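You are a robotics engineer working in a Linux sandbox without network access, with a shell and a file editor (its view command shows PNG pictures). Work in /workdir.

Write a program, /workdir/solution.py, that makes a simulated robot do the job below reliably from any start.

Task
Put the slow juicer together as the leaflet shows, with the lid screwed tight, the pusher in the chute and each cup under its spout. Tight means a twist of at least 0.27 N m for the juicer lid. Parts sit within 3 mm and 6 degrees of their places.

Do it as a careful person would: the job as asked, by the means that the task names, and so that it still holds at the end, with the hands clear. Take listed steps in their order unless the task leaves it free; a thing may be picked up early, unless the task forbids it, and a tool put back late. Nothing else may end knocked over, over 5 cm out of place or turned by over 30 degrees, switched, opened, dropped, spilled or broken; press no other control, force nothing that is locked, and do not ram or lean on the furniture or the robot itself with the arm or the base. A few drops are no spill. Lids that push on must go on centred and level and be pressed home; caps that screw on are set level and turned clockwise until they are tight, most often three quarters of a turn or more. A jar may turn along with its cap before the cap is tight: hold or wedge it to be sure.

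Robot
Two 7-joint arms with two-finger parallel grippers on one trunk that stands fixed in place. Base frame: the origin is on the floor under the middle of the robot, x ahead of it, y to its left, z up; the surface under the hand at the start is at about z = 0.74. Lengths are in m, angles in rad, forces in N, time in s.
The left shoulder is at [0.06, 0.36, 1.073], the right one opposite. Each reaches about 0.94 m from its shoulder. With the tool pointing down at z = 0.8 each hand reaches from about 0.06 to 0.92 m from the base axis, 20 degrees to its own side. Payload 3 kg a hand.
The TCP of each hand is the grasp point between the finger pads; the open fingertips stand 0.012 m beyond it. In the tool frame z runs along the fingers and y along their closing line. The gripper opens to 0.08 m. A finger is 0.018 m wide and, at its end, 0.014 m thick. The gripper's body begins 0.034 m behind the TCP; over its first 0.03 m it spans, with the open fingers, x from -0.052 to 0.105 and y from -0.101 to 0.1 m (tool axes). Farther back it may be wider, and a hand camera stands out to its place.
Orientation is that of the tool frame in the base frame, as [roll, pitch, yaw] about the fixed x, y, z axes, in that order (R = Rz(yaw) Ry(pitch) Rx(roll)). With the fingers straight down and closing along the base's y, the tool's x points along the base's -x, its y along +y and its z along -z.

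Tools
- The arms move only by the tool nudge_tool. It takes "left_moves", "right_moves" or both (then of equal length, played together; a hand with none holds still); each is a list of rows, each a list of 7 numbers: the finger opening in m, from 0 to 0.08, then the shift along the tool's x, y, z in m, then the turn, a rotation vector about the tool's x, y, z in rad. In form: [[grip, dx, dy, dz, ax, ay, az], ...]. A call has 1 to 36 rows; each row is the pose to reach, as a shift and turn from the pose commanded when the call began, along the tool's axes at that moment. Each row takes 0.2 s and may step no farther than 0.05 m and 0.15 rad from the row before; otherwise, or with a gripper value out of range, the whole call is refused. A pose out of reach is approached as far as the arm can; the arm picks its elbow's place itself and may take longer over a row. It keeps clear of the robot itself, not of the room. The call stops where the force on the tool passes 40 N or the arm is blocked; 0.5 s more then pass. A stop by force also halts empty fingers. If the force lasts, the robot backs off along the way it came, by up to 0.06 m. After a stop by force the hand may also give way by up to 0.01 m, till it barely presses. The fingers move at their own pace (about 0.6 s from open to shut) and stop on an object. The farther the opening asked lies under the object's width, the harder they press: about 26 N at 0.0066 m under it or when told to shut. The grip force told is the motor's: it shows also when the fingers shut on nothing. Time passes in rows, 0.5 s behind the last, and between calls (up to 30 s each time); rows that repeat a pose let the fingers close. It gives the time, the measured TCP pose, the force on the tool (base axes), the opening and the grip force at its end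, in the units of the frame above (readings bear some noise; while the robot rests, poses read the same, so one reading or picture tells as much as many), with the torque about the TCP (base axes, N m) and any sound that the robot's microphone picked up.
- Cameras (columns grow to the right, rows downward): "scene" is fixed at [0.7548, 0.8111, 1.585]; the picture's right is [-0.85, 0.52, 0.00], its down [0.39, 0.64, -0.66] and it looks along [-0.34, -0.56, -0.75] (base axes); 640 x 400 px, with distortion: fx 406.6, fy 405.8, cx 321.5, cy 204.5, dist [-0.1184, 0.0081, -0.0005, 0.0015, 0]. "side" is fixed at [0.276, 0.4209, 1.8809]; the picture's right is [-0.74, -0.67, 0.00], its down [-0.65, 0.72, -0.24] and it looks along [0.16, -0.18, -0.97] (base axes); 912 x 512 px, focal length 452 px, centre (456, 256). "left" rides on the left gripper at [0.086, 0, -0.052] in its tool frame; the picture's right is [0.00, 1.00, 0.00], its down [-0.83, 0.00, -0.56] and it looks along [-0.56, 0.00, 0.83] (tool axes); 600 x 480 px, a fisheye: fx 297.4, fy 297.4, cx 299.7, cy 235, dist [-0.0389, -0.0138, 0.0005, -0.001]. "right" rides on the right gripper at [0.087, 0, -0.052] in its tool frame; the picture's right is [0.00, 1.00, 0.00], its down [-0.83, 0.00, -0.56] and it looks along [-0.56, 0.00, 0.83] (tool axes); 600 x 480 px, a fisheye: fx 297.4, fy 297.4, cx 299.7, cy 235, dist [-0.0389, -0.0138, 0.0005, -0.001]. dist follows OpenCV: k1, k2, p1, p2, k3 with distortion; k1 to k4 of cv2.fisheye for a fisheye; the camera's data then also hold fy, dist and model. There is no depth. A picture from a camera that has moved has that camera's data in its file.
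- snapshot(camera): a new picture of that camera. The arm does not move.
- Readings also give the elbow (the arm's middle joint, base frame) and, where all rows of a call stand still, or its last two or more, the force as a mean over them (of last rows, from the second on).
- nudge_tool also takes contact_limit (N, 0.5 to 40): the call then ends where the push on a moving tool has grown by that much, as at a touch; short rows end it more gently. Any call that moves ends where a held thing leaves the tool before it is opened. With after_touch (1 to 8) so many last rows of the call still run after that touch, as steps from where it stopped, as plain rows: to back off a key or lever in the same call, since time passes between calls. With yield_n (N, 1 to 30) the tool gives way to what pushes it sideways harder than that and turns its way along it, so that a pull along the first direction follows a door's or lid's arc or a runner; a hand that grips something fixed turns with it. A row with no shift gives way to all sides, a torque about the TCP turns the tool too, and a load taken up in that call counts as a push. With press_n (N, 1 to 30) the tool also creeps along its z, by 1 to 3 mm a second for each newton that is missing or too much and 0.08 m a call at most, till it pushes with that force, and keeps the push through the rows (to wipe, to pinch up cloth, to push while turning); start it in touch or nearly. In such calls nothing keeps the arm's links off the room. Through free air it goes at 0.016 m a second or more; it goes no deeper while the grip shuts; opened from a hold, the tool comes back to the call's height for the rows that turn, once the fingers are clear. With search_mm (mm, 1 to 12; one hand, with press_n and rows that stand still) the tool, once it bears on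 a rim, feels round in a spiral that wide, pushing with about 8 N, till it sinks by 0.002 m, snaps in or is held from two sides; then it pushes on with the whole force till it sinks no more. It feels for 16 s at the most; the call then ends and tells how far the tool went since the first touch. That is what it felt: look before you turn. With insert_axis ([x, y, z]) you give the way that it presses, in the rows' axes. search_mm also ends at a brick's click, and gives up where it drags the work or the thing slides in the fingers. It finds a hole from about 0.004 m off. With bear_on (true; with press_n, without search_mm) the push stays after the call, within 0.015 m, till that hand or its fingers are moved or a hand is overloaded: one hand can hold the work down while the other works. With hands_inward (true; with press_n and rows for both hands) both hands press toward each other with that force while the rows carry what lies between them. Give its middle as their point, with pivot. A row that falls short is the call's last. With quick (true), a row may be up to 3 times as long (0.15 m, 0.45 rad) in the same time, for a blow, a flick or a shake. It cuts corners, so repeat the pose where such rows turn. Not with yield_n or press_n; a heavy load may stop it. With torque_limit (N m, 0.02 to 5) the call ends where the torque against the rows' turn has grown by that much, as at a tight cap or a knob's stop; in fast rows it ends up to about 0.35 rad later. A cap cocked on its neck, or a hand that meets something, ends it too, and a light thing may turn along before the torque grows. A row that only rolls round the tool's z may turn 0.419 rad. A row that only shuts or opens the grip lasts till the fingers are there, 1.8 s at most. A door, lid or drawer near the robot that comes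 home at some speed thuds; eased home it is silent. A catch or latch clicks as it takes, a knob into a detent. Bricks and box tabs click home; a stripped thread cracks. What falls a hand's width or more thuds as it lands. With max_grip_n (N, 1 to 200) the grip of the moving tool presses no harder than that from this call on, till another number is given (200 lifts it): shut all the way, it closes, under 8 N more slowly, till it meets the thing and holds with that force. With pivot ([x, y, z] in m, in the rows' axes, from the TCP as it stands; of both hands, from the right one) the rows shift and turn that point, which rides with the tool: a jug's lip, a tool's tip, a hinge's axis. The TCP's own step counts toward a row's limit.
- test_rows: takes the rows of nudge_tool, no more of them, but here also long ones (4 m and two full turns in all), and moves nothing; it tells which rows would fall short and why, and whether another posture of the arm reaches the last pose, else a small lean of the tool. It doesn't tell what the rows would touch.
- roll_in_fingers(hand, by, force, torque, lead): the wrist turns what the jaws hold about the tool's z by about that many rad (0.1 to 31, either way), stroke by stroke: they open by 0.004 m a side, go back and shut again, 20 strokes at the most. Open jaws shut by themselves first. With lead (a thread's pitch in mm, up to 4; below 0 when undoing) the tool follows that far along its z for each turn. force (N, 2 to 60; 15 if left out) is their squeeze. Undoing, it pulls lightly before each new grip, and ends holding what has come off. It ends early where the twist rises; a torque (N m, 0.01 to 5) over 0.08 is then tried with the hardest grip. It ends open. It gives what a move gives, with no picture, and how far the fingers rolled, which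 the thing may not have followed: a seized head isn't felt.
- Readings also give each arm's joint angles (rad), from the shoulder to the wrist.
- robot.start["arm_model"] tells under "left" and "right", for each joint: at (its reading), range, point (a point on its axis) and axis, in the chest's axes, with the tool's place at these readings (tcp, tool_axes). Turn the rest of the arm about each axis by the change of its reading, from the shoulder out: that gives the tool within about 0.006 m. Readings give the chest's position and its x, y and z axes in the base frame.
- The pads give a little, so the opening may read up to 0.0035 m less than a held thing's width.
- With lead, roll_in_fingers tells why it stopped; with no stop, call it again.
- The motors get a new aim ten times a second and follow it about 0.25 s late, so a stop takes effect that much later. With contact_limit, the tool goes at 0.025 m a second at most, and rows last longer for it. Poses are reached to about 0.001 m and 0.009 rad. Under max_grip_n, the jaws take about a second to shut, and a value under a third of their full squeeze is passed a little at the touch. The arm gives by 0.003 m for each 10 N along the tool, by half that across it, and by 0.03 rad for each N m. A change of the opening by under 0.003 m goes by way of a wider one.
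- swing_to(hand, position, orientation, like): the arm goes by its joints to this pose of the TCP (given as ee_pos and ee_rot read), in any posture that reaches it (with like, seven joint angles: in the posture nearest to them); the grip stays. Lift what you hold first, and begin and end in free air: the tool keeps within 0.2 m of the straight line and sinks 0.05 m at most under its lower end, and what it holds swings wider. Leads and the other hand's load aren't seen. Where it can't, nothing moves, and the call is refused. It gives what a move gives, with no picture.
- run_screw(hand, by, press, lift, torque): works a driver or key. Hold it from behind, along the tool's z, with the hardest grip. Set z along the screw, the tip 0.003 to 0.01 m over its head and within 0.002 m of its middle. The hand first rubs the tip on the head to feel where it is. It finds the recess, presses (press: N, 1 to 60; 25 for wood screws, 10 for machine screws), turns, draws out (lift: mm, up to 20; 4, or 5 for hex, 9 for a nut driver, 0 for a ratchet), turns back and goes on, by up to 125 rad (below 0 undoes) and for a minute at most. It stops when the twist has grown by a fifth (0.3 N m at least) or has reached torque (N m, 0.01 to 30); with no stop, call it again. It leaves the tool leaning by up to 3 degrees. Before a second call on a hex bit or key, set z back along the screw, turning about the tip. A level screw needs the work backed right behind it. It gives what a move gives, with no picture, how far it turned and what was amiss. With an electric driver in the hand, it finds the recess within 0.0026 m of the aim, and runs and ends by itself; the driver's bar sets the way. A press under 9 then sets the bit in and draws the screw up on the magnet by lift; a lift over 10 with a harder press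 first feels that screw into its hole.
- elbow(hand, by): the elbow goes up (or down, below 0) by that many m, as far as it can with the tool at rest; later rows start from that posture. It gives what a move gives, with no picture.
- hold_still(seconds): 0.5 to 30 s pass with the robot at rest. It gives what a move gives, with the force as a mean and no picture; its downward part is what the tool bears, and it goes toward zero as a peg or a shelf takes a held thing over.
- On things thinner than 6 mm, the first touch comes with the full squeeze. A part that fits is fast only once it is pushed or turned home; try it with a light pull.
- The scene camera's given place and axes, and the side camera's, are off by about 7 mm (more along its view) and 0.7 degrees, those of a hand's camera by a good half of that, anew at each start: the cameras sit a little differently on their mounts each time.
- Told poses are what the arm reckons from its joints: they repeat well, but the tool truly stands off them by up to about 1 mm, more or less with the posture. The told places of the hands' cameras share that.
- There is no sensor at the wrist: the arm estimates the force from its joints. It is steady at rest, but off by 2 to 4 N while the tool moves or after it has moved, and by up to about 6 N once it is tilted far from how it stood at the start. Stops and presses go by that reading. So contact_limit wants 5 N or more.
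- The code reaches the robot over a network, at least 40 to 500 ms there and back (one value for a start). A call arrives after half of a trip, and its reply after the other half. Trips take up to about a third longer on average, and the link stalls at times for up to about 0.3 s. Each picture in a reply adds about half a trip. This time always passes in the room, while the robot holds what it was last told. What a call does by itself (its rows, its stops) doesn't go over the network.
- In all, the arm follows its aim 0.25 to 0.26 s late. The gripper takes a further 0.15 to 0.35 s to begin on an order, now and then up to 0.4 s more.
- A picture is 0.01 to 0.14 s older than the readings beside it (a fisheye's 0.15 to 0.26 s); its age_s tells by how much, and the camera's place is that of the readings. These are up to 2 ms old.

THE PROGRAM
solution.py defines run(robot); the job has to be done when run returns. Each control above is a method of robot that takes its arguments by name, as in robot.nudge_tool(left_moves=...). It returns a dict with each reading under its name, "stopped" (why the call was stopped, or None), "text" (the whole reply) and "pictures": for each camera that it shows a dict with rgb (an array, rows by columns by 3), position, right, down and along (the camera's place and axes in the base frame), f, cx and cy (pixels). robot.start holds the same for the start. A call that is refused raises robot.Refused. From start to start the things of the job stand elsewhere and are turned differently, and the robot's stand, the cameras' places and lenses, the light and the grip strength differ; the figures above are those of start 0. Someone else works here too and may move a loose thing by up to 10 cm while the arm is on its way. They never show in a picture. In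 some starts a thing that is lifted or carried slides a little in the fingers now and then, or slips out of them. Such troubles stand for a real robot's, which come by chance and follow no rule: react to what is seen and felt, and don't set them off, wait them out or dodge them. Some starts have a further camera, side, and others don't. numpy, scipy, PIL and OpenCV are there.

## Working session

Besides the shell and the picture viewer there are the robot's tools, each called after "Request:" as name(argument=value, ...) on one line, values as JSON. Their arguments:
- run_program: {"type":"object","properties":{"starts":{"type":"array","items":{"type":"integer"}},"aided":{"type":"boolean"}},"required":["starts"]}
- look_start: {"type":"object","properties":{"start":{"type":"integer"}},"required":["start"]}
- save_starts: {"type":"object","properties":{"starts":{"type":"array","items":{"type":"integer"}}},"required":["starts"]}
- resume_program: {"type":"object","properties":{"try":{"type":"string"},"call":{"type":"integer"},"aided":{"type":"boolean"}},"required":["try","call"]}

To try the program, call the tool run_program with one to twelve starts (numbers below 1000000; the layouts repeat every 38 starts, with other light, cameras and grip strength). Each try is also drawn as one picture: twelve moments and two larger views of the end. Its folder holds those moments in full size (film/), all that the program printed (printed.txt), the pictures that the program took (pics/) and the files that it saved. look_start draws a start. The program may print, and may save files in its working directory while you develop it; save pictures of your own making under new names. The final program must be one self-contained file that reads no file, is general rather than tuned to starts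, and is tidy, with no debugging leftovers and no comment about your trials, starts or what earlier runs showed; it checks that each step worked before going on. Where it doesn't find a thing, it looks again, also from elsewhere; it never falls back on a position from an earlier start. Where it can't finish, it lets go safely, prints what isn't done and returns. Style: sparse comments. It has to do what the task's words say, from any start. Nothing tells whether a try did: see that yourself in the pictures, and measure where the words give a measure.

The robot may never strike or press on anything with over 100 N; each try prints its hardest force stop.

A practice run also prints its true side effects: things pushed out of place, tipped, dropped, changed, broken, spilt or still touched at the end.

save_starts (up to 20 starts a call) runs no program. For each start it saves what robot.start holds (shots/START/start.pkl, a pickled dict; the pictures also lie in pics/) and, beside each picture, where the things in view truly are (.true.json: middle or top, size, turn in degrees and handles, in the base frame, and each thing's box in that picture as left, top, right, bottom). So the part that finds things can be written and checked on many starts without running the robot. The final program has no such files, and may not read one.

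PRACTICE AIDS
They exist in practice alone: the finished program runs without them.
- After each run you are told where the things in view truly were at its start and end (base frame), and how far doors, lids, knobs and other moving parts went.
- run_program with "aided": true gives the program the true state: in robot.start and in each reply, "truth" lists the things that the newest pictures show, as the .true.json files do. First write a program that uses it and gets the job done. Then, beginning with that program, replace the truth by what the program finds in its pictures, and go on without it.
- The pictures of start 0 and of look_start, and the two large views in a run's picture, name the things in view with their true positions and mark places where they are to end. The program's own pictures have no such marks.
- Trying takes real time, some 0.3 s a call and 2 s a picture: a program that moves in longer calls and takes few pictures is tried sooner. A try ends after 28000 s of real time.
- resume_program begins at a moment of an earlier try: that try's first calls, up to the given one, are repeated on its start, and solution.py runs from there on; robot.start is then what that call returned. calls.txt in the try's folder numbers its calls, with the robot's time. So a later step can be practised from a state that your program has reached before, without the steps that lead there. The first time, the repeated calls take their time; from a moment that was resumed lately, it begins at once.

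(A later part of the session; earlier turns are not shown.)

```bash
cd /workdir && cat dev/build.py dev/debug.py dev/show.py dev/t_plan.py dev/t_fall.py dev/t_why.py dev/pics.py; ls runs | tail -20
```

```text
"""build.py [final] | [resume RUN PART] [stop PART]"""
import sys, glob, pickle, base64, zlib
a=sys.argv[1:]
s=''.join(open(f).read() for f in sorted(glob.glob('/workdir/src/*.py')))
if 'final' not in a:
    n,state,start=0,'',''
    if 'resume' in a:
        run,part=a[a.index('resume')+1:][:2]
        n,st=pickle.load(open(f'/workdir/runs/{run}/states.pkl','rb'))[part]
        state=base64.b64encode(zlib.compress(pickle.dumps(st))).decode()
        s0=pickle.load(open(f'/workdir/shots/{int(run.split("start")[1])%38}/start.pkl','rb'))
        start=base64.b64encode(zlib.compress(pickle.dumps({**{k:s0[k] for k in ('arm_model','chest position','chest axes')},'pictures':{c:{k:s0['pictures'][c][k] for k in ('position','right','down','along')} for c in ('left','right')}}))).decode()
        print('resume',run,'call',n)
    stop=a[a.index('stop')+1] if 'stop' in a else ''
    s+=f'\nRESUME_CALL, RESUME_STATE, START, STOP_AFTER = {n}, {state!r}, {start!r}, {stop!r}\n'+open('/workdir/dev/debug.py').read()
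open('/workdir/solution.py','w').write(s); compile(s,'s','exec'); print(len(s.split('\n')),'lines')


# ================= debugging harness (development only)
import pickle, time, base64, traceback, zlib
np.set_printoptions(suppress=True, linewidth=200, precision=3)
TN = {'base': 'slow juicer base', 'bowl': 'juicer bowl', 'cage': 'wiper cage', 'sieve': 'sieve basket', 'seal': 'shaft seal', 'lid': 'juicer lid'}
class D:
    n = RESUME_CALL; clock = 0.0; depth = 0; truth = {}; events = []; job = None; log = None; states = {}; pic = 0; sup = 0; last = None; calls = []; scores = []
def say(*a):
    print('%3d %5.0f' % (D.n, D.clock), '  ' * D.depth, *a, file=D.log, flush=True)
def mm(v): return np.round(np.array(v) * 1000, 1)
def ps(T): return 'p%s t%.1f y%.0f' % (mm(T[:3, 3] - [0, 0, TABLE]), np.degrees(tilt_of(T)), np.degrees(yaw_of(T)))
def tl(T): return 'p%s lean%.0f y%.0f' % (np.round(mm(T[:3, 3] - [0, 0, TABLE])), 180 - np.degrees(tilt_of(T)), np.degrees(yaw_of(T @ frame(R=DOWN))))
def err(part, pose=None):
    pose = part.pose if pose is None else pose
    if pose is None: return 'None'
    t = D.truth.get(TN.get(part.name, part.name)); s = ps(pose)
    if t: s += ' | err%s true t%s y%s' % (np.round(mm(part.centre(pose) - t['centre'])), t['tilt'], t['yaw'])
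    return s
class Spy:
    def __init__(s, robot): s._r = robot; s.start = robot.start; s.Refused = robot.Refused
    def __getattr__(s, name):
        f = getattr(s._r, name)
        def call(**k):
            D.n += 1
            try: r = f(**k)
            except s._r.Refused as e:
                say('REFUSED', name, e); raise
            D.clock = r.get('clock', D.clock); D.last = r
            if name == 'snapshot':
                D.pic = D.n
                D.truth = {t['name']: t for t in (r.get('truth') or [])}
            if name != 'snapshot':
                D.calls.append((D.n, name, k, {a: b for a, b in r.items() if a not in ('pictures', 'truth', 'text')}))
            side = k.get('hand') or ('left' if 'left_moves' in k else 'right')
            feel = {a: b for a, b in k.items() if not a.endswith('moves')}
            if name != 'snapshot' and name != 'test_rows' and (r.get('stopped') or (feel and name != 'swing_to' and feel != {'contact_limit': 10})):
                extra = [l for l in r['text'].split('\n') if 'sound' in l or 'heard' in l]
                say('.', name if name != 'nudge_tool' else '', feel if name == 'nudge_tool' else np.round(np.array(r[side + '_joint angles']) - k.get('like', 0), 2), 'z%.1f' % ((r[side + '_ee_pos'][2] - TABLE) * 1000), 'F', r[side + '_ft_force'], 'T', r[side + '_ft_torque'], 'w', r[side + '_gripper_width'], (r.get('stopped') or '').replace('the force on the tool changed by as much as was asked', 'CONTACT').split(';')[0][:110], *extra)
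            elif name == 'nudge_tool':
                extra = [l for l in r['text'].split('\n') if 'sound' in l or 'heard' in l or 'short' in l]
                if extra: say('.', *extra)
            return r
        return call
def trace(cls, name, after=None, before=None):
    f = getattr(cls, name)
    def g(*a, **k):
        if before: before(*a, **k)
        D.depth += bool(before)
        try: r = f(*a, **k)
        except Trouble as t:
            if not hasattr(t, 'told'): say('TROUBLE in', name, t, 'sup %.2f' % D.sup); t.told = 1
            raise
        finally: D.depth -= bool(before)
        if after: after(r, *a, **k)
        return r
    setattr(cls, name, g)
def event(kind, view, part, pose):
    D.events.append(dict(kind=kind, pic=view.pic, side=view.side, tool=view.tool, opening=view.opening, mount=inverse(view.told) @ view.pose, name=part.name, pose=pose))
    pickle.dump(D.events, open('events.pkl', 'wb'))
def state(job):
    return dict(poses={p.name: p.pose for p in job.named.values()}, seated=[p.name for p in job.seated], boards=[b.pose for b in job.boards], leaflets=[b.pose for b in job.leaflets],
                arms=[dict(camera=a.camera, mount=a.mount, grip=a.grip, parked=a.parked) for a in job.arms])
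def on_assemble(job, part):
    D.part = part; say('=====', part.name); D.states[part.name] = (D.n, state(job)); pickle.dump(D.states, open('states.pkl', 'wb'))
def on_look(view, arm, *a):
    view.pic, view.side = D.pic, arm.side
def on_bearings(r, job):
    for p in job.named.values(): say(p.name, err(p))
    for b in job.boards + job.leaflets: say('sheet', ps(b.pose))
    for a in job.arms: say('mount', mm(a.mount[:3, 3]), mm(turn_of(a.mount[:3, :3])))
def on_inspect(views, job, part):
    say('seen', part.name, err(part), 'merit', [round(float(merit(part, part.pose, [v])), 2) for v in views])
    for v in views: event('inspect', v, part, part.pose)
def on_plan(plan, job, part, pose, *a, **k):
    D.plans -= 1
    if D.plans == 0: say('plan', None if plan is None else ('%.1f' % plan.cost, plan.pick.arm.side, tl(pose @ plan.pick.grip), 'seat' if plan.seats else 'RELAY ' + ps(plan.goal), tl(plan.goal @ plan.pick.grip)))
def pre_plan(*a, **k): D.plans += 1
D.plans = 0
_support = support
def support(*a):
    D.sup = _support(*a); return D.sup
def on_take(plan, job, part, *a, **k):
    D.grip = plan.pick.grip; arm = plan.pick.arm
    say('took', part.name, ps(part.pose), 'pre %.2f' % D.sup, 'w %.1f' % (arm.width * 1000), 'q', np.round(arm.joints, 2))
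def follow(shape, expected, others, view, margin, freedom, axes=np.eye(3)):
    poses = [fit(shape, expected, [view], (3, 2, 1.5, 1, 1), freedom, axes)]
    poses += [fit(shape, pose, [view], (10, 8, 6, 4, 3, 2, 1.5, 1, 1), freedom, axes) for pose in [expected] + others]
    scores = np.array([support(shape, pose, [view]) for pose in poses])
    best = scores.argmax() if scores.max() > scores[0] + margin else 0
    D.scores = 's0 %.2f max %.2f k%d' % (scores[0], scores.max(), best)
    return scores[best], poses[best]
def on_gauge(view, job, arm, nested=False):
    part = arm.load; pose = arm.pose @ arm.held; d = arm.held @ D.grip
    say('gaugeN' if nested else 'gauge', err(part, pose), 'slid', mm(apply(arm.held, D.grip[:3, 3])), mm(turn_of(d[:3, :3])).round(), D.scores, 'w %.1f' % (arm.width * 1000))
    event('gauge', view, part, pose)
def on_target(T, job, part, view):
    say('target', mm(T[:2, 3]), 'base', mm(job.base.pose[:2, 3]))
def on_sits(r, job, arm):
    part = D.part
    say('sits', r, err(part), 'off seat', mm(part.pose[:3, 3] - job.seat_of(part)[:3, 3]), D.scores)
    event('sits', D.view, part, part.pose)
def keep_view(view, arm, *a): on_look(view, arm); D.view = view
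trace(Arm, 'look', keep_view)
trace(Job, 'assemble', None, on_assemble)
trace(Job, 'get_bearings', on_bearings)
trace(Job, 'find_base', lambda r, job: say('base', err(job.base)))
trace(Job, 'inspect', on_inspect)
trace(Job, 'refresh', lambda r, job, part, views: say('refresh', part.name, r, err(part)))
trace(Job, 'plan', on_plan, pre_plan)
trace(Job, 'take', on_take)
trace(Job, 'gauge', on_gauge)
trace(Job, 'target', on_target)
trace(Job, 'release', on_sits)
trace(Job, 'press_home', lambda r, job, arm, tool: say('pressed', r, 'proud %.1f' % ((arm.pose[2, 3] - tool[2, 3]) * 1000)))
for _n in ('carry', 'put_down', 'insert', 'recover', 'make_room', 'screw', 'find_key', 'grip_afresh'):
    if hasattr(Job, _n): trace(Job, _n, None, (lambda *a, _n=_n, **k: say(_n)) if _n in ('put_down', 'make_room', 'grip_afresh') else None)
if RESUME_STATE:
    def restore(job):
        s = pickle.loads(zlib.decompress(base64.b64decode(RESUME_STATE)))
        for n, T in s['poses'].items(): job.named[n].pose = T
        job.seated = [job.named[n] for n in s['seated']]
        job.boards = [Thing(BOARD_SHAPE, T) for T in s['boards']]; job.leaflets = [Thing(LEAFLET_SHAPE, T) for T in s['leaflets']]
        for a, d in zip(job.arms, s['arms']): a.__dict__.update(d)
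    Job.get_bearings = restore
    _assemble = Job.assemble
    Job.assemble = lambda job, part: None if part in job.seated else _assemble(job, part)
if STOP_AFTER:
    _assemble2 = Job.assemble
    def stop_after(job, part):
        if job.parts.index(part) <= job.parts.index(job.named[STOP_AFTER]): _assemble2(job, part)
    Job.assemble = stop_after
_run = run
def run(robot):
    D.log = open('log.txt', 'w'); t0 = time.time()
    spy = Spy(robot)
    if START:
        s0 = pickle.loads(zlib.decompress(base64.b64decode(START))); spy.start = {**s0, **spy.start, 'pictures': s0['pictures']}
    try: _run(spy)
    except Exception:
        say(traceback.format_exc()); raise
    pickle.dump(D.calls, open('calls.pkl', 'wb'))
    say('END real %.0f cpu %.0f' % (time.time() - t0, time.process_time()))
"""show.py RUN kind name|pic... -> v/a.png"""
from util import *
exec(src('d'))
PARTS={p.name:p for p in make_parts()+[make_base()]}
def events(run): return pickle.load(open(f'/workdir/runs/{run}/events.pkl','rb'))
def pic_file(run,n):
    calls=[int(l.split()[0]) for l in open(f'/workdir/runs/{run}/calls.txt') if 'snapshot' in l]
    files=sorted((f for f in glob.glob(f'/workdir/runs/{run}/pics/*.png') if not f.split('/')[-1].startswith('000')),key=lambda f:int(f.split('/')[-1].split('_')[0]))
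    return dict(zip(calls[::-1],files[::-1]))[n]
def view_of(run,e):
    pic=load(pic_file(run,e['pic'])); v=View(pic,e['tool'],e['opening'],e['mount']); v.pic=pic; return v
if __name__=='__main__':
    run=sys.argv[1]; ims=[]; seen=set()
    for e in events(run):
        if (str(e['pic']) in sys.argv[2:] or (e['kind'] in sys.argv[2:] and (e['name'] in sys.argv[2:] or len(sys.argv)==3))) and e['pic'] not in seen:
            seen.add(e['pic']); v=view_of(run,e); im=overlay(v,[(PARTS[e['name']].shape,e['pose'])],size=400,pad=25)
            cv2.putText(im,f"{e['pic']} {e['kind']}",(3,12),0,0.45,(255,255,0),1); ims.append(im)
    mont(ims[:12],min(len(ims),3 if len(ims)<10 else 4),'/workdir/v/a.png')
from util import *
exec(src('d','e','f','g'))
from lay import things
TN={'base':'slow juicer base','bowl':'juicer bowl','juice cup':'juice cup','pulp cup':'pulp cup','cage':'wiper cage','sieve':'sieve basket','seal':'shaft seal','lid':'juicer lid','pusher':'pusher','auger':'auger'}
class Rob:
    Refused=KeyError
    def __init__(s,st): s.start=pickle.load(open(f'/workdir/shots/{st}/start.pkl','rb'))
def world(st,seed=0):
    rng=np.random.default_rng(seed); T=things(st); J=Job(Rob(st)); b=np.array([*T['slow juicer base']['centre'][:2],0.74]); J.base.pose=frame(b)
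    J.boards=[Thing(BOARD_SHAPE,frame([*t['centre'][:2],.74])@spin(np.radians(t['yaw']+90))) for n,t in T.items() if 'board' in n]
    t=T.get('slow juicer leaflet',dict(centre=b+[.28,0,0],yaw=-90)); J.leaflets=[Thing(LEAFLET_SHAPE,frame([*t['centre'][:2],.74])@spin(np.radians(t['yaw']+90))@frame([-.0965,0,0],turn([0,-.94,0])))]
    for p in J.parts:
        t=T.get(TN[p.name])
        if t is None: continue
        c=np.array(t['centre']); a=rng.uniform(0,7)
        if t['tilt']<60:
            B=min(J.boards,key=lambda B:np.linalg.norm(B.pose[:3,3]-c)); l=apply(inverse(B.pose),c); k=np.argmax(abs(l[:2])-[.15,.13]); d=B.pose[:3,k]*np.sign(l[k]); a=np.arctan2(d[1],d[0])
        p.pose=frame(c,turn(np.radians(t['tilt'])*np.array([-np.sin(a),np.cos(a),0])))@spin(np.radians(t['yaw']))@frame(-p.shape.middle)
        if t['tilt']<1: p.pose[2,3]=.74+.011*(t['foot_top_z'][0]>.745)
    return J
def desc(T): return '%4.0f/%2.0f'%(np.degrees(yaw_of(T@frame(R=DOWN))),180-np.degrees(tilt_of(T)))
if __name__=='__main__':
  for st in map(int,sys.argv[1:]):
    J=world(st); print(st,end=': '); t0=time.time()
    for p in J.parts:
        for k in range(4):
            if p.pose is None: p.pose=J.seat_of(p); break
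            P=J.plan(p,p.pose)
            if P is None: print('**NONE**',p.name,end=' | '); p.pose=J.seat_of(p); break
            print(p.name[:5],P.pick.arm.side[0],'%.1f'%P.cost,desc(p.pose@P.pick.grip),'' if P.seats else 'RELAY',end=' | '); p.pose=P.goal
            if 0.1<tilt_of(p.pose)<1.1: p.pose=frame([*p.centre()[:2],.74+.011*(p.centre()[2]>.762)])
            if P.seats: break
        J.seated.append(p)
    print('%.0fs'%(time.time()-t0),flush=True)
from t_plan import *
TILT={'juice cup':89.3,'pulp cup':89.3,'bowl':90,'cage':90,'sieve':81,'auger':83,'lid':114,'pusher':82}
def fallen(J,p,rng,tilt):
    a,b=p.centre()[:2],J.seat_of(p)[:2,3]
    for _ in range(200):
        xy=a+(b-a)*rng.uniform(0,1)+rng.normal(0,0.05,2); h=rng.uniform(0,7)
        T=frame([*xy,0])@spin(h)@frame(R=turn([0,np.radians(tilt),0]))@spin(rng.uniform(0,7))@frame(-p.shape.middle); pts=apply(T,p.shape.creases[:,:3])
        on=[(np.abs(apply(inverse(B.pose),pts)[:,:2])<[.15,.13]).all(1).any() for B in J.boards]
        T=raised(T,TABLE+BOARD*any(on)-pts[:,2].min()); pts=apply(T,p.shape.creases[:,:3])
        if xy[0]>0.24 and min(J.gaps(pts,0.0,J.known(p)+J.leaflets)+[1])>0: return T
if __name__=='__main__':
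  rng=np.random.default_rng(int(sys.argv[1])); names=sys.argv[3:]; res={n:[] for n in names}; t0=time.time()
  for k in range(int(sys.argv[2])):
    st=rng.integers(20); J=world(st)
    for p in J.parts:
        if p.name in names and p.pose is not None:
            p.pose=T=fallen(J,p,rng,TILT[p.name] if rng.uniform()<0.85 else 0); s=''; t1=time.time()
            for _ in range(4 if T is not None else 0):
                P=J.plan(p,p.pose)
                if P is None: s+='X' if J.picks(p,p.pose) else 'N'; break
                s+='S' if P.seats else 'l' if tilt_of(P.goal)>1.1 else 'u'; p.pose=P.goal
                if P.seats: break
            if s[-1:] in 'XN' and T is not None: s+='(%d %.0f,%.0f t%.0f h%.0f)'%(st,*(1000*(p.centre(T)-J.base.pose[:3,3])[:2]),np.degrees(tilt_of(T)),np.degrees(np.arctan2(T[1,2],T[0,2])))
            res[p.name].append(s+('[%.0fs]'%(time.time()-t1))*(time.time()-t1>12))
        p.pose=J.seat_of(p); J.seated.append(p)
  for n in names: print(n,' '.join(res[n]))
  print('%.0fs'%(time.time()-t0))
from t_plan import *
st,name=int(sys.argv[1]),sys.argv[2]
J=world(st); p=J.named[name]
for q in J.parts:
    if q is p: break
    q.pose=J.seat_of(q); J.seated.append(q)
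print(st,name,'centre',p.centre(),'axis',p.pose[:3,2],'base',J.base.pose[:3,3])
picks=J.picks(p,p.pose); print(' picks',len(picks),[(k.arm.side[0],round(float(k.cost),1),desc(p.pose@k.grip)) for k in picks[:6]])
arm=J.nearer_arm(p.centre())
G=list(J.grips(p,p.pose))
opening=p.grip[3]
for cost,grip in G[::max(1,len(G)//30)]:
    T=p.pose@grip; q=arm.posture(T)
    if q is None: print('  ',desc(T),'no ik'); continue
    body,r=arm.bulk(T); tips=apply(T,finger_points(opening))
    print('  ',desc(T),int(arm.reaches(T)),np.round(q,2),'self %.3f'%p.shape.distance(apply(grip,HAND)).min(),np.round(J.room_gaps(body,r),3),np.round(min(J.room_gaps(tips,0)),3),np.round(min(J.gaps(body,r,J.known(p))+[1]),3))
"""pics.py RUN call call ... -> v/a.png"""
from show import *
ims=[]
for a in sys.argv[1:]:
    if 'start' in a: run=a; continue
    im=cv2.imread(pic_file(run,int(a)))[::-1,::-1].copy(); cv2.putText(im,f'{run} {a}',(3,14),0,0.5,(255,255,0),1); ims.append(im)
mont(ims,min(len(ims),3 if len(ims)>4 else 2),'/workdir/v/a.png')
012_start1
012_start10
012_start13
012_start16
012_start19
012_start3
012_start6
012_start8
013_start0
013_start11
013_start13
013_start14
013_start15
013_start17
013_start18
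013_start2
013_start4
013_start5
013_start7
013_start9
```

Request:
run_program(starts=[5,11,13,18,0,1,10,19], aided=true)

```text
start 5: the program ran to its end; ended at 683 s after 357 calls; force stops 0; side effects: none; picture: runs/014_start5/film.png
truly, at the start (base frame, m): juice cup middle [0.355, -0.213, 0.79], turned -174.0 degrees; pulp cup middle [0.316, -0.059, 0.779], turned -41.0 degrees; juicer bowl middle [0.528, 0.453, 0.777], turned -99.0 degrees; shaft seal middle [0.422, -0.275, 0.756], turned 62.0 degrees; wiper cage middle [0.385, 0.454, 0.782], turned 83.0 degrees; sieve basket middle [0.442, 0.254, 0.789], turned 169.0 degrees; auger middle [0.473, -0.431, 0.782], turned -71.0 degrees; pusher middle [0.473, -0.141, 0.785], turned 126.0 degrees; juicer lid middle [0.64, -0.371, 0.799], turned 87.0 degrees; slow juicer base middle [0.515, 0.05, 0.808], turned -90.0 degrees; juicer basket board middle [0.471, 0.357, 0.745], turned -96.0 degrees; juicer lid board middle [0.49, -0.242, 0.745], turned -90.0 degrees; slow juicer leaflet middle [0.81, 0.08, 0.873], turned -78.0 degrees; thumb nut middle [0.805, -0.287, 1.419], turned -90.0 degrees; bearing block middle [0.795, 0.327, 1.419], turned -90.0 degrees; thumb nut middle [0.805, -0.347, 1.419], turned -90.0 degrees
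truly, at the end (base frame, m): juice cup middle [0.515, 0.144, 0.787], turned -152.0 degrees; pulp cup middle [0.516, -0.042, 0.787], turned -47.0 degrees; juicer bowl middle [0.515, 0.049, 0.871], turned -91.0 degrees; shaft seal middle [0.515, 0.049, 0.854], turned 83.0 degrees; wiper cage middle [0.515, 0.048, 0.88], turned 91.0 degrees; sieve basket middle [0.515, 0.049, 0.887], turned 149.0 degrees; auger middle [0.515, 0.05, 0.901], turned -31.0 degrees; pusher middle [0.516, 0.049, 0.985], turned 147.0 degrees; juicer lid middle [0.515, 0.049, 0.94], turned -13.0 degrees
cage: the cage has moved

start 11: the program ran to its end; ended at 643 s after 357 calls; force stops 0; side effects: none; picture: runs/014_start11/film.png
truly, at the start (base frame, m): juice cup middle [0.68, -0.13, 0.779], turned 104.0 degrees; pulp cup middle [0.453, -0.334, 0.79], turned 76.0 degrees; juicer bowl middle [0.717, 0.377, 0.777], turned 63.0 degrees; shaft seal middle [0.423, -0.027, 0.745], turned -108.0 degrees; wiper cage middle [0.549, 0.291, 0.782], turned -35.0 degrees; sieve basket middle [0.432, 0.097, 0.778], turned 32.0 degrees; auger middle [0.63, -0.468, 0.782], turned -102.0 degrees; pusher middle [0.602, -0.189, 0.785], turned 6.0 degrees; juicer lid middle [0.652, -0.319, 0.804], turned -16.0 degrees; juicer lid board middle [0.54, -0.292, 0.745], turned -90.0 degrees; juicer basket board middle [0.566, 0.329, 0.745], turned -85.0 degrees; thumb nut middle [0.855, -0.337, 1.419], turned -90.0 degrees; thumb nut middle [0.855, -0.397, 1.419], turned -90.0 degrees; slow juicer base middle [0.565, 0.0, 0.808], turned -90.0 degrees
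truly, at the end (base frame, m): juice cup middle [0.566, 0.092, 0.787], turned 11.0 degrees; pulp cup middle [0.566, -0.092, 0.787], turned 119.0 degrees; juicer bowl middle [0.565, 0.0, 0.871], turned -91.0 degrees; shaft seal middle [0.566, 0.0, 0.854], turned -24.0 degrees; wiper cage middle [0.566, 0.0, 0.88], turned -91.0 degrees; sieve basket middle [0.567, -0.001, 0.887], turned -12.0 degrees; auger middle [0.565, 0.0, 0.901], turned -85.0 degrees; pusher middle [0.566, -0.001, 0.985], turned -13.0 degrees; juicer lid middle [0.565, 0.0, 0.94], turned -123.0 degrees
seal: the seal slipped out of the fingers

start 13: the program crashed; ended at 235 s after 142 calls; force stops 0; side effects: none; picture: runs/014_start13/film.png
truly, at the start (base frame, m): juice cup middle [0.351, -0.26, 0.79], turned 92.0 degrees; pulp cup middle [0.677, -0.374, 0.779], turned 170.0 degrees; juicer bowl middle [0.62, 0.291, 0.777], turned 38.0 degrees; shaft seal middle [0.329, -0.349, 0.754], turned 145.0 degrees; wiper cage middle [0.364, 0.323, 0.782], turned 114.0 degrees; sieve basket middle [0.37, 0.093, 0.778], turned -80.0 degrees; auger middle [0.414, -0.503, 0.793], turned -137.0 degrees; pusher middle [0.301, -0.523, 0.774], turned 144.0 degrees; juicer lid middle [0.523, -0.295, 0.804], turned -16.0 degrees; juicer lid board middle [0.482, -0.378, 0.745], turned -94.0 degrees; slow juicer base middle [0.515, -0.05, 0.808], turned -90.0 degrees; bearing block middle [0.795, 0.227, 1.419], turned -90.0 degrees; bearing block middle [0.837, 0.227, 1.419], turned -90.0 degrees; juicer basket board middle [0.504, 0.252, 0.745], turned -92.0 degrees; crank middle [0.851, 0.157, 1.458], turned -90.0 degrees; slow juicer leaflet middle [0.835, -0.052, 0.873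], turned -92.0 degrees
truly, at the end (base frame, m): juice cup middle [0.515, 0.042, 0.787], turned 132.0 degrees; pulp cup middle [0.515, -0.143, 0.787], turned -119.0 degrees; juicer bowl middle [0.516, -0.05, 0.871], turned -90.0 degrees; shaft seal middle [0.329, -0.349, 0.754], turned 145.0 degrees; wiper cage middle [0.364, 0.323, 0.782], turned 114.0 degrees; sieve basket middle [0.37, 0.093, 0.778], turned -80.0 degrees; auger middle [0.414, -0.503, 0.793], turned -137.0 degrees; pusher middle [0.301, -0.523, 0.774], turned 144.0 degrees; juicer lid middle [0.523, -0.295, 0.804], turned -16.0 degrees; juicer lid board middle [0.482, -0.378, 0.745], turned -94.0 degrees; slow juicer base middle [0.515, -0.05, 0.808], turned -90.0 degrees
Traceback (most recent call last):
  File "solution.py", line 1465, in run
    try: _run(spy)
         ~~~~^^^^^
  File "solution.py", line 1317, in run
    job.assemble(part)
    ~~~~~~~~~~~~^^^^^^
  File "solution.py", line 1376, in g
    try: r = f(*a, **k)
             ~^^^^^^^^^
  File "solution.py", line 1303, in assemble
    if self.attempt(part):
       ~~~~~~~~~~~~^^^^^^
  File "solution.py", line 1295, in attempt
    plan = self.take(part)
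  File "solution.py", line 1376, in g
    try: r = f(*a, **k)
             ~^^^^^^^^^
  File "solution.py", line 1086, in take
    plan = self.plan(part, part.pose, seats=seats)
  File "solution.py", line 1376, in g
    try: r = f(*a, **k)
             ~^^^^^^^^^
  File "solution.py", line 908, in plan
    picks = self.picks(part, pose) if picks is None else picks
            ~~~~~~~~~~^^^^^^^^^^^^
  File "solution.py", line 832, in picks
    for cost, grip, opening, width in self.grips(part, pose):
                                      ~~~~~~~~~~^^^^^^^^^^^^
  File "solution.py", line 820, in grips
    for hold in [part.grip] + [part.girth] * (tilt > 1.1 and part.girth is not None):
                              ~~~~~~~~~~~~~^~~~~~~~~~~~~~~~~~~~~~~~~~~~~~~~~~~~~~~~~
TypeError: can't multiply sequence by non-int of type 'numpy.bool'

start 18: the program ran to its end; ended at 637 s after 362 calls; force stops 0; side effects: none; picture: runs/014_start18/film.png
truly, at the start (base frame, m): juice cup middle [0.585, -0.292, 0.79], turned 134.0 degrees; pulp cup middle [0.424, -0.518, 0.779], turned -164.0 degrees; juicer bowl middle [0.661, 0.289, 0.777], turned 80.0 degrees; shaft seal middle [0.606, -0.55, 0.745], turned 143.0 degrees; wiper cage middle [0.458, 0.33, 0.782], turned -159.0 degrees; sieve basket middle [0.462, 0.205, 0.789], turned -8.0 degrees; auger middle [0.695, -0.153, 0.782], turned -27.0 degrees; pusher middle [0.441, -0.402, 0.785], turned -57.0 degrees; juicer lid middle [0.722, -0.373, 0.8], turned -118.0 degrees; bearing block middle [0.845, 0.227, 1.419], turned -90.0 degrees; slow juicer base middle [0.565, -0.05, 0.808], turned -90.0 degrees; juicer lid board middle [0.54, -0.342, 0.745], turned -90.0 degrees; bearing block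 middle [0.887, 0.227, 1.419], turned -90.0 degrees; juicer basket board middle [0.555, 0.246, 0.745], turned -83.0 degrees; mash pan middle [0.905, 0.323, 1.433], turned -90.0 degrees; bearing block middle [0.929, 0.227, 1.419], turned -90.0 degrees
truly, at the end (base frame, m): juice cup middle [0.565, 0.043, 0.787], turned -178.0 degrees; pulp cup middle [0.567, -0.142, 0.787], turned -126.0 degrees; juicer bowl middle [0.565, -0.05, 0.871], turned -91.0 degrees; shaft seal middle [0.565, -0.05, 0.854], turned 141.0 degrees; wiper cage middle [0.565, -0.05, 0.88], turned 179.0 degrees; sieve basket middle [0.565, -0.051, 0.887], turned -62.0 degrees; auger middle [0.565, -0.05, 0.901], turned -94.0 degrees; pusher middle [0.566, -0.05, 0.985], turned -34.0 degrees; juicer lid middle [0.565, -0.05, 0.94], turned 141.0 degrees
bowl: the bowl slipped out of the fingers
bowl: the bowl slipped out of the fingers
sieve: the sieve slipped out of the fingers
pusher: the pusher slipped out of the fingers

start 0: the program ran to its end; ended at 748 s after 434 calls; force stops 0; side effects: none; picture: runs/014_start0/film.png
truly, at the start (base frame, m): juice cup middle [0.412, 0.205, 0.779], turned 163.0 degrees; pulp cup middle [0.461, -0.335, 0.784], turned 4.0 degrees; juicer bowl middle [0.587, 0.519, 0.777], turned -108.0 degrees; shaft seal middle [0.597, -0.292, 0.756], turned -62.0 degrees; wiper cage middle [0.397, 0.506, 0.782], turned -108.0 degrees; sieve basket middle [0.401, 0.344, 0.789], turned -49.0 degrees; auger middle [0.689, -0.273, 0.782], turned -69.0 degrees; pusher middle [0.365, -0.332, 0.774], turned -109.0 degrees; juicer lid middle [0.544, -0.14, 0.804], turned 81.0 degrees; slow juicer base middle [0.565, 0.1, 0.808],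 turned -90.0 degrees; juicer lid board middle [0.519, -0.182, 0.745], turned -93.0 degrees; juicer basket board middle [0.518, 0.414, 0.745], turned -97.0 degrees; bearing block middle [0.845, 0.377, 1.419], turned -90.0 degrees; slow juicer leaflet middle [0.83, 0.117, 0.873], turned -95.0 degrees
truly, at the end (base frame, m): juice cup middle [0.565, 0.193, 0.787], turned 128.0 degrees; pulp cup middle [0.564, 0.01, 0.787], turned 95.0 degrees; juicer bowl middle [0.565, 0.101, 0.871], turned -91.0 degrees; shaft seal middle [0.565, 0.1, 0.854], turned 55.0 degrees; wiper cage middle [0.565, 0.101, 0.88], turned 179.0 degrees; sieve basket middle [0.565, 0.101, 0.887], turned -75.0 degrees; auger middle [0.565, 0.1, 0.901], turned -26.0 degrees; pusher middle [0.122, -0.126, 0.068], turned -97.0 degrees; juicer lid middle [0.565, 0.101, 0.94], turned -24.0 degrees
pulp cup: the pulp cup slipped out of the fingers
pusher: the pusher slipped out of the fingers
pusher: the pusher slipped out of the fingers
pusher: the pusher was not found
Stopped: the pusher could not be put in its place. Not done: pusher

start 1: the program ran to its end; ended at 551 s after 331 calls; force stops 0; side effects: none; picture: runs/014_start1/film.png
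truly, at the start (base frame, m): juice cup middle [0.452, -0.042, 0.779], turned -19.0 degrees; pulp cup middle [0.481, -0.248, 0.79], turned -100.0 degrees; juicer bowl middle [0.679, 0.297, 0.777], turned -47.0 degrees; shaft seal middle [0.49, -0.149, 0.745], turned 120.0 degrees; wiper cage middle [0.429, 0.36, 0.779], turned -100.0 degrees; sieve basket middle [0.393, 0.099, 0.778], turned -125.0 degrees; auger middle [0.464, -0.578, 0.768], turned 179.0 degrees; pusher middle [0.689, -0.526, 0.774], turned -4.0 degrees; juicer lid middle [0.607, -0.325, 0.804], turned 81.0 degrees; juicer basket board middle [0.568, 0.245, 0.745], turned -94.0 degrees; slow juicer base middle [0.615, -0.05, 0.808], turned -90.0 degrees; juicer lid board middle [0.594, -0.364, 0.745], turned -96.0 degrees
truly, at the end (base frame, m): juice cup middle [0.615, 0.043, 0.787], turned -71.0 degrees; pulp cup middle [0.616, -0.143, 0.787], turned -16.0 degrees; juicer bowl middle [0.615, -0.049, 0.871], turned -91.0 degrees; shaft seal middle [0.615, -0.049, 0.854], turned 152.0 degrees; wiper cage middle [0.615, -0.049, 0.88], turned -91.0 degrees; sieve basket middle [0.615, -0.05, 0.887], turned -134.0 degrees; auger middle [0.615, -0.05, 0.901], turned -90.0 degrees; pusher middle [0.615, -0.05, 0.985], turned 28.0 degrees; juicer lid middle [0.615, -0.049, 0.94], turned -18.0 degrees

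start 10: the program crashed; ended at 311 s after 160 calls; force stops 0; side effects: none; picture: runs/014_start10/film.png
truly, at the start (base frame, m): juice cup middle [0.624, -0.358, 0.779], turned 10.0 degrees; pulp cup middle [0.296, -0.211, 0.79], turned 111.0 degrees; juicer bowl middle [0.494, 0.399, 0.777], turned 94.0 degrees; shaft seal middle [0.28, -0.29, 0.751], turned 56.0 degrees; wiper cage middle [0.338, 0.421, 0.782], turned -166.0 degrees; sieve basket middle [0.271, -0.076, 0.778], turned -118.0 degrees; auger middle [0.485, -0.462, 0.782], turned -61.0 degrees; pusher middle [0.347, -0.459, 0.774], turned -152.0 degrees; juicer lid middle [0.423, -0.253, 0.804], turned -105.0 degrees; bearing block middle [0.745, 0.277, 1.419], turned -90.0 degrees; juicer lid board middle [0.44, -0.292, 0.745], turned -90.0 degrees; bearing block middle [0.787, 0.277, 1.419], turned -90.0 degrees; crank middle [0.801, 0.206, 1.458], turned -90.0 degrees; bearing block middle [0.829, 0.277, 1.419], turned -90.0 degrees; slow juicer base middle [0.465, 0.0, 0.808], turned -90.0 degrees; mash pan middle [0.805, 0.373, 1.433], turned -90.0 degrees
truly, at the end (base frame, m): juice cup middle [0.465, 0.093, 0.787], turned 71.0 degrees; pulp cup middle [0.465, -0.093, 0.787], turned 10.0 degrees; juicer bowl middle [0.465, 0.0, 0.871], turned -90.0 degrees; shaft seal middle [0.279, -0.29, 0.751], turned 56.0 degrees; wiper cage middle [0.338, 0.421, 0.782], turned -166.0 degrees; sieve basket middle [0.271, -0.076, 0.778], turned -118.0 degrees; auger middle [0.485, -0.462, 0.782], turned -61.0 degrees; pusher middle [0.347, -0.459, 0.774], turned -152.0 degrees; juicer lid middle [0.423, -0.253, 0.804], turned -105.0 degrees; juicer lid board middle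 [0.44, -0.292, 0.745], turned -90.0 degrees
pulp cup: the pulp cup slipped out of the fingers
Traceback (most recent call last):
  File "solution.py", line 1465, in run
    try: _run(spy)
         ~~~~^^^^^
  File "solution.py", line 1317, in run
    job.assemble(part)
    ~~~~~~~~~~~~^^^^^^
  File "solution.py", line 1376, in g
    try: r = f(*a, **k)
             ~^^^^^^^^^
  File "solution.py", line 1303, in assemble
    if self.attempt(part):
       ~~~~~~~~~~~~^^^^^^
  File "solution.py", line 1295, in attempt
    plan = self.take(part)
  File "solution.py", line 1376, in g
    try: r = f(*a, **k)
             ~^^^^^^^^^
  File "solution.py", line 1086, in take
    plan = self.plan(part, part.pose, seats=seats)
  File "solution.py", line 1376, in g
    try: r = f(*a, **k)
             ~^^^^^^^^^
  File "solution.py", line 908, in plan
    picks = self.picks(part, pose) if picks is None else picks
            ~~~~~~~~~~^^^^^^^^^^^^
  File "solution.py", line 832, in picks
    for cost, grip, opening, width in self.grips(part, pose):
                                      ~~~~~~~~~~^^^^^^^^^^^^
  File "solution.py", line 820, in grips
    for hold in [part.grip] + [part.girth] * (tilt > 1.1 and part.girth is not None):
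                              ~~~~~~~~~~~~~^~~~~~~~~~~~~~~~~~~~~~~~~~~~~~~~~~~~~~~~~
TypeError: can't multiply sequence by non-int of type 'numpy.bool'

start 19: the program ran to its end; ended at 552 s after 307 calls; force stops 0; side effects: none; picture: runs/014_start19/film.png
truly, at the start (base frame, m): juice cup middle [0.339, -0.239, 0.779], turned -58.0 degrees; pulp cup middle [0.644, -0.472, 0.779], turned -48.0 degrees; juicer bowl middle [0.505, 0.17, 0.777], turned 37.0 degrees; shaft seal middle [0.345, -0.581, 0.745], turned 94.0 degrees; wiper cage middle [0.3, 0.165, 0.782], turned -78.0 degrees; sieve basket middle [0.3, -0.088, 0.778], turned 96.0 degrees; auger middle [0.42, -0.535, 0.793], turned -17.0 degrees; pusher middle [0.275, -0.47, 0.774], turned -2.0 degrees; juicer lid middle [0.583, -0.587, 0.799], turned -101.0 degrees; juicer lid board middle [0.459, -0.428, 0.745], turned -98.0 degrees; bearing block middle [0.745, 0.177, 1.419], turned -90.0 degrees; slow juicer base middle [0.465, -0.1, 0.808], turned -90.0 degrees; bearing block middle [0.787, 0.177, 1.419], turned -90.0 degrees; crank middle [0.801, 0.107, 1.458], turned -90.0 degrees; slow juicer leaflet middle [0.788, -0.117, 0.873], turned -90.0 degrees; bearing block middle [0.829, 0.177, 1.419], turned -90.0 degrees
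truly, at the end (base frame, m): juice cup middle [0.465, -0.008, 0.787], turned -62.0 degrees; pulp cup middle [0.466, -0.193, 0.787], turned 14.0 degrees; juicer bowl middle [0.465, -0.1, 0.871], turned -91.0 degrees; shaft seal middle [0.465, -0.101, 0.854], turned 94.0 degrees; wiper cage middle [0.465, -0.101, 0.88], turned -91.0 degrees; sieve basket middle [0.465, -0.101, 0.887], turned 161.0 degrees; auger middle [0.465, -0.1, 0.901], turned 84.0 degrees; pusher middle [0.466, -0.101, 0.985], turned 77.0 degrees; juicer lid middle [0.465, -0.1, 0.94], turned -167.0 degrees
```

```bash
cd /workdir; grep -n -B4 -A6 "slipped" runs/014_start0/log.txt | cut -c1-230 | head -90
```

```text
32- 84   148    seen pulp cup p[ 460.9 -323.8    7.1] t16.1 y8 | err[-1.  0.  1.] true t16 y4.0 merit [0.74, 0.69]
33- 84   148    plan ('1.0', 'right', 'p[ 460. -343.   74.] lean16 y8', 'seat', 'p[564.   6.  78.] lean0 y90')
34- 90   156    took pulp cup p[ 460.9 -323.6    7.1] t16.2 y8 pre 0.76 w 54.8 q [ 0.09  0.18 -0.04  2.66  0.83  0.39 -0.87]
35- 91   158    .  {} z104.0 F [-0.4, 0.3, -2.0] T [0.07, 0.02, 0.07] w 0.0 stopped in row 4 (right hand): the held thing left the tool
36: 91   158    TROUBLE in carry the pulp cup slipped out of the fingers sup 0.76
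37- 98   168    refresh pulp cup True p[ 453.6 -326.5    6.2] t15.0 y3 | err[-1.  0. -0.] true t15 y9.0
38- 98   168    seen pulp cup p[ 453.6 -326.5    6.2] t15.0 y3 | err[-1.  0. -0.] true t15 y9.0 merit [0.71, 0.71]
39- 98   168    plan ('1.0', 'right', 'p[ 453. -345.   74.] lean15 y3', 'seat', 'p[564.   6.  78.] lean0 y90')
40-104   176    took pulp cup p[ 453.6 -326.4    6.3] t15.0 y3 pre 0.76 w 55.3 q [ 0.12  0.17 -0.07  2.68  0.8   0.37 -0.76]
41-108   183    gauge p[562.3   7.  144.6] t1.0 y90 | err[-1. -0. -0.] true t0 y97.0 slid [-0.1  0.6 -0.8] [-7. -0. -0.] s0 0.71 max 0.74 k0 w 55.3
42-108   183    target [564.4   7.8] base [564.5 100.8]
--
140-285   482    seen pusher p[ 363.9 -331.8    0. ] t0.0 y9 | err[-1.  0.  0.] true t0 y-109.0 merit [0.66, 0.59]
141-285   482    plan ('2.1', 'right', 'p[ 364. -332.   65.] lean21 y9', 'seat', 'p[564. 101. 277.] lean21 y72')
142-291   490    took pusher p[ 364. -332.    0.] t0.0 y9 pre 0.63 w 23.5 q [ 0.12  0.1  -0.02  2.77 -0.04  0.64 -0.03]
143-293   497    .  {} z347.6 F [0.0, 0.9, -0.6] T [-0.09, 0.06, 0.19] w 0.0 stopped in row 21 (right hand): the held thing left the tool
144:293   497    TROUBLE in carry the pusher slipped out of the fingers sup 0.63
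145-303   514    refresh pusher True p[761.5  -5.7  15.6] t33.3 y-42 | err[274. 160.  10.] true t82 y-26.0
146-313   541    refresh pusher False p[761.5  -5.7  15.6] t33.3 y-42 | err[274. 160.  10.] true t82 y-26.0
147-343   592    refresh pusher True p[ 486.7 -132.    27.6] t81.8 y20 | err[-0.  0. -2.] true t82 y-26.0
148-343   592    seen pusher p[ 486.7 -132.    27.6] t81.8 y20 | err[-0.  0. -2.] true t82 y-26.0 merit [0.48, 0.59]
149-343   592    plan ('1.2', 'right', 'p[ 452. -186.   37.] lean23 y58', 'RELAY p[394.2  60.7   0. ] t0.0 y88', 'p[394.  61.  65.] lean59 y126')
150-349   604    took pusher p[ 486.9 -130.4   27.7] t81.8 y21 pre 0.60 w 23.5 q [ 0.54  0.37 -0.03  2.48  1.91  0.22 -2.39]
151-351   607    .  {} z168.5 F [0.5, 1.6, -0.6] T [-0.15, 0.17, 0.29] w 0.0 stopped in row 8 (right hand): the held thing left the tool heard: thud
152:351   607    TROUBLE in carry the pusher slipped out of the fingers sup 0.60
153-358   616    refresh pusher False p[ 464.1 -131.3    0. ] t0.0 y0 | err[342.  -4. 706.] true t82 y-97.0
154-430   733    TROUBLE in inspect the pusher was not found sup 0.14
155-430   733    TROUBLE in assemble the pusher could not be put in its place sup 0.14
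156-434   748  END real 1162 cpu 111
```

```bash
cd /workdir && grep -n -B3 -A4 "slipped" runs/014_start18/log.txt runs/014_start11/log.txt runs/014_start10/log.txt -h | cut -c1-200 | head -80
```

```text
49-109   191    seen bowl p[662.  289.6  10.8] t0.0 y80 | err[ 1.  1. -0.] true t0 y80.0 merit [0.65, 0.68]
50-109   191    plan ('1.6', 'left', 'p[655. 338.  59.] lean0 y8', 'seat', 'p[581. -96. 153.] lean0 y-162')
51-115   201    took bowl p[662.7 290.5  10.6] t0.0 y80 pre 0.56 w 3.6 q [ 0.22  0.58 -0.18  2.03  0.2   0.54  0.04]
52:116   203    TROUBLE in carry the bowl slipped out of the fingers sup 0.56
53-123   213    refresh bowl True p[664.  291.3  10.7] t0.0 y82 | err[ 1.  0. -0.] true t0 y82.0
54-123   213    seen bowl p[664.  291.3  10.7] t0.0 y82 | err[ 1.  0. -0.] true t0 y82.0 merit [0.66, 0.66]
55-123   213    plan ('1.6', 'left', 'p[655. 339.  59.] lean0 y10', 'seat', 'p[581. -96. 153.] lean0 y-162')
56-129   224    took bowl p[664.5 291.5  10.6] t0.0 y82 pre 0.57 w 3.6 q [ 0.23  0.59 -0.19  2.02  0.2   0.55  0.08]
57-131   228    .  {} z192.1 F [1.2, 0.2, 1.6] T [0.05, 0.18, -0.07] w 0.0 stopped in row 10 (left hand): the held thing left the tool heard: thud
58:131   228    TROUBLE in carry the bowl slipped out of the fingers sup 0.57
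59-138   238    refresh bowl True p[667.6 293.8  10.8] t0.0 y84 | err[ 2.  1. -0.] true t0 y83.0
60-144   248    refresh bowl True p[667.5 293.6  10.7] t0.0 y84 | err[ 2.  1. -0.] true t0 y83.0
61-144   248    seen bowl p[667.5 293.6  10.7] t0.0 y84 | err[ 2.  1. -0.] true t0 y83.0 merit [0.68, 0.66]
62-144   248    plan ('1.6', 'left', 'p[658. 341.  59.] lean0 y12', 'seat', 'p[581. -96. 153.] lean0 y-162')
--
100-221   384    seen sieve p[462.7 205.1  10.7] t0.0 y0 | err[ 1.  0. -0.] true t0 y-8.0 merit [0.68, 0.68]
101-221   384    plan ('-0.1', 'left', 'p[426. 193.  88.] lean0 y-72', 'seat', 'p[527. -50. 186.] lean0 y-90')
102-227   396    took sieve p[462.3 205.2  10.8] t0.1 y0 pre 0.71 w 3.6 q [ 0.54  0.12 -0.1   2.72  0.03  0.31 -0.84]
103:228   398    TROUBLE in carry the sieve slipped out of the fingers sup 0.71
104-235   406    refresh sieve True p[470.9 214.3  10.9] t0.0 y-7 | err[ 1.  0. -0.] true t0 y-35.0
105-235   406    seen sieve p[470.9 214.3  10.9] t0.0 y-7 | err[ 1.  0. -0.] true t0 y-35.0 merit [0.69, 0.69]
106-235   406    plan ('-0.1', 'left', 'p[437. 196.  88.] lean0 y-61', 'seat', 'p[527. -50. 186.] lean0 y-90')
107-241   419    took sieve p[470.8 214.4  11. ] t0.1 y-7 pre 0.70 w 3.8 q [ 0.57  0.14 -0.14  2.69  0.04  0.32 -0.67]
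--
151-319   565    plan ('-0.1', 'right', 'p[ 442. -402.   74.] lean0 y46', 'seat', 'p[566. -50. 274.] lean0 y72')
152-325   575    took pusher p[ 441.5 -402.5   10.9] t0.0 y-26 pre 0.59 w 23.3 q [ 0.14  0.14 -0.22  2.76  0.14  0.24 -1.01]
153-327   579    .  {} z274.5 F [1.4, -0.4, -2.4] T [0.14, 0.08, 0.0] w 0.0 stopped in row 10 (right hand): the held thing left the tool heard: thud
154:327   579    TROUBLE in carry the pusher slipped out of the fingers sup 0.59
155-334   589    refresh pusher True p[ 425.5 -388.    10.8] t0.0 y7 | err[ 0. -0. -0.] true t0 y-57.0
156-340   602    refresh pusher True p[ 425.5 -388.1   10.8] t0.0 y-4 | err[ 0. -0. -0.] true t0 y-57.0
157-340   602    seen pusher p[ 425.5 -388.1   10.8] t0.0 y-4 | err[ 0. -0. -0.] true t0 y-57.0 merit [0.51, 0.55]
158-340   602    plan ('-0.1', 'right', 'p[ 426. -388.   74.] lean0 y50', 'seat', 'p[566. -50. 274.] lean0 y72')
--
61-145   270    plan ('5.0', 'right', 'p[422. -28.  14.] lean0 y48', 'seat', 'p[566.  -1. 123.] lean0 y72')
62-152   283    took seal p[421.4 -28.   -0.3] t0.0 y-6 pre 0.80 w 28.9 q [ 0.72  0.5   0.02  2.38 -0.01  0.26 -0.08]
63-154   288    .  {} z194.0 F [-0.8, -1.2, -0.7] T [0.01, -0.05, -0.03] w 0.0 stopped in row 12 (right hand): the held thing left the tool heard: thud
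64:154   288    TROUBLE in carry the seal slipped out of the fingers sup 0.80
65-161   298    refresh seal True p[445.5   1.4  -0.1] t0.0 y-6 | err[-2. -1. -0.] true t180 y-50.0
66-171   317    refresh seal True p[448.    0.4  -0.2] t0.0 y-8 | err[ 1. -2. -0.] true t180 y-50.0
67-171   317    refresh pusher False p[ 601.4 -190.1   11.1] t0.0 y13 | err[-1. -1.  0.] true t0 y6.0
68-171   317    seen seal p[448.    0.4  -0.2] t0.0 y-8 | err[ 1. -2. -0.] true t180 y-50.0 merit [0.65, 0.71]
--
33- 83   155    plan ('2.8', 'right', 'p[ 295. -211.   83.] lean21 y8', 'seat', 'p[464. -93.  80.] lean21 y-90')
34- 89   170    took pulp cup p[ 294.9 -211.7   10.8] t0.0 y-10 pre 0.84 w 54.1 q [ 0.38 -0.02  0.15  2.87  0.23  0.64  0.18]
35- 90   172    .  {} z112.8 F [1.4, 0.2, -2.3] T [0.1, 0.27, 0.03] w 0.0 stopped in row 4 (right hand): the held thing left the tool
36: 90   172    TROUBLE in carry the pulp cup slipped out of the fingers sup 0.84
37- 97   185    refresh pulp cup True p[ 294.6 -207.5   10.9] t0.0 y-7 | err[-0. -0. -0.] true t0 y111.0
38- 97   185    seen pulp cup p[ 294.6 -207.5   10.9] t0.0 y-7 | err[-0. -0. -0.] true t0 y111.0 merit [0.82, 0.74]
39- 97   185    plan ('2.8', 'right', 'p[ 295. -208.   83.] lean21 y11', 'seat', 'p[464. -93.  80.] lean21 y-90')
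40-103   200    took pulp cup p[ 294.4 -207.7   10.9] t0.0 y-7 pre 0.84 w 54.6 q [ 0.32 -0.02  0.23  2.87  0.2   0.65  0.16]
```

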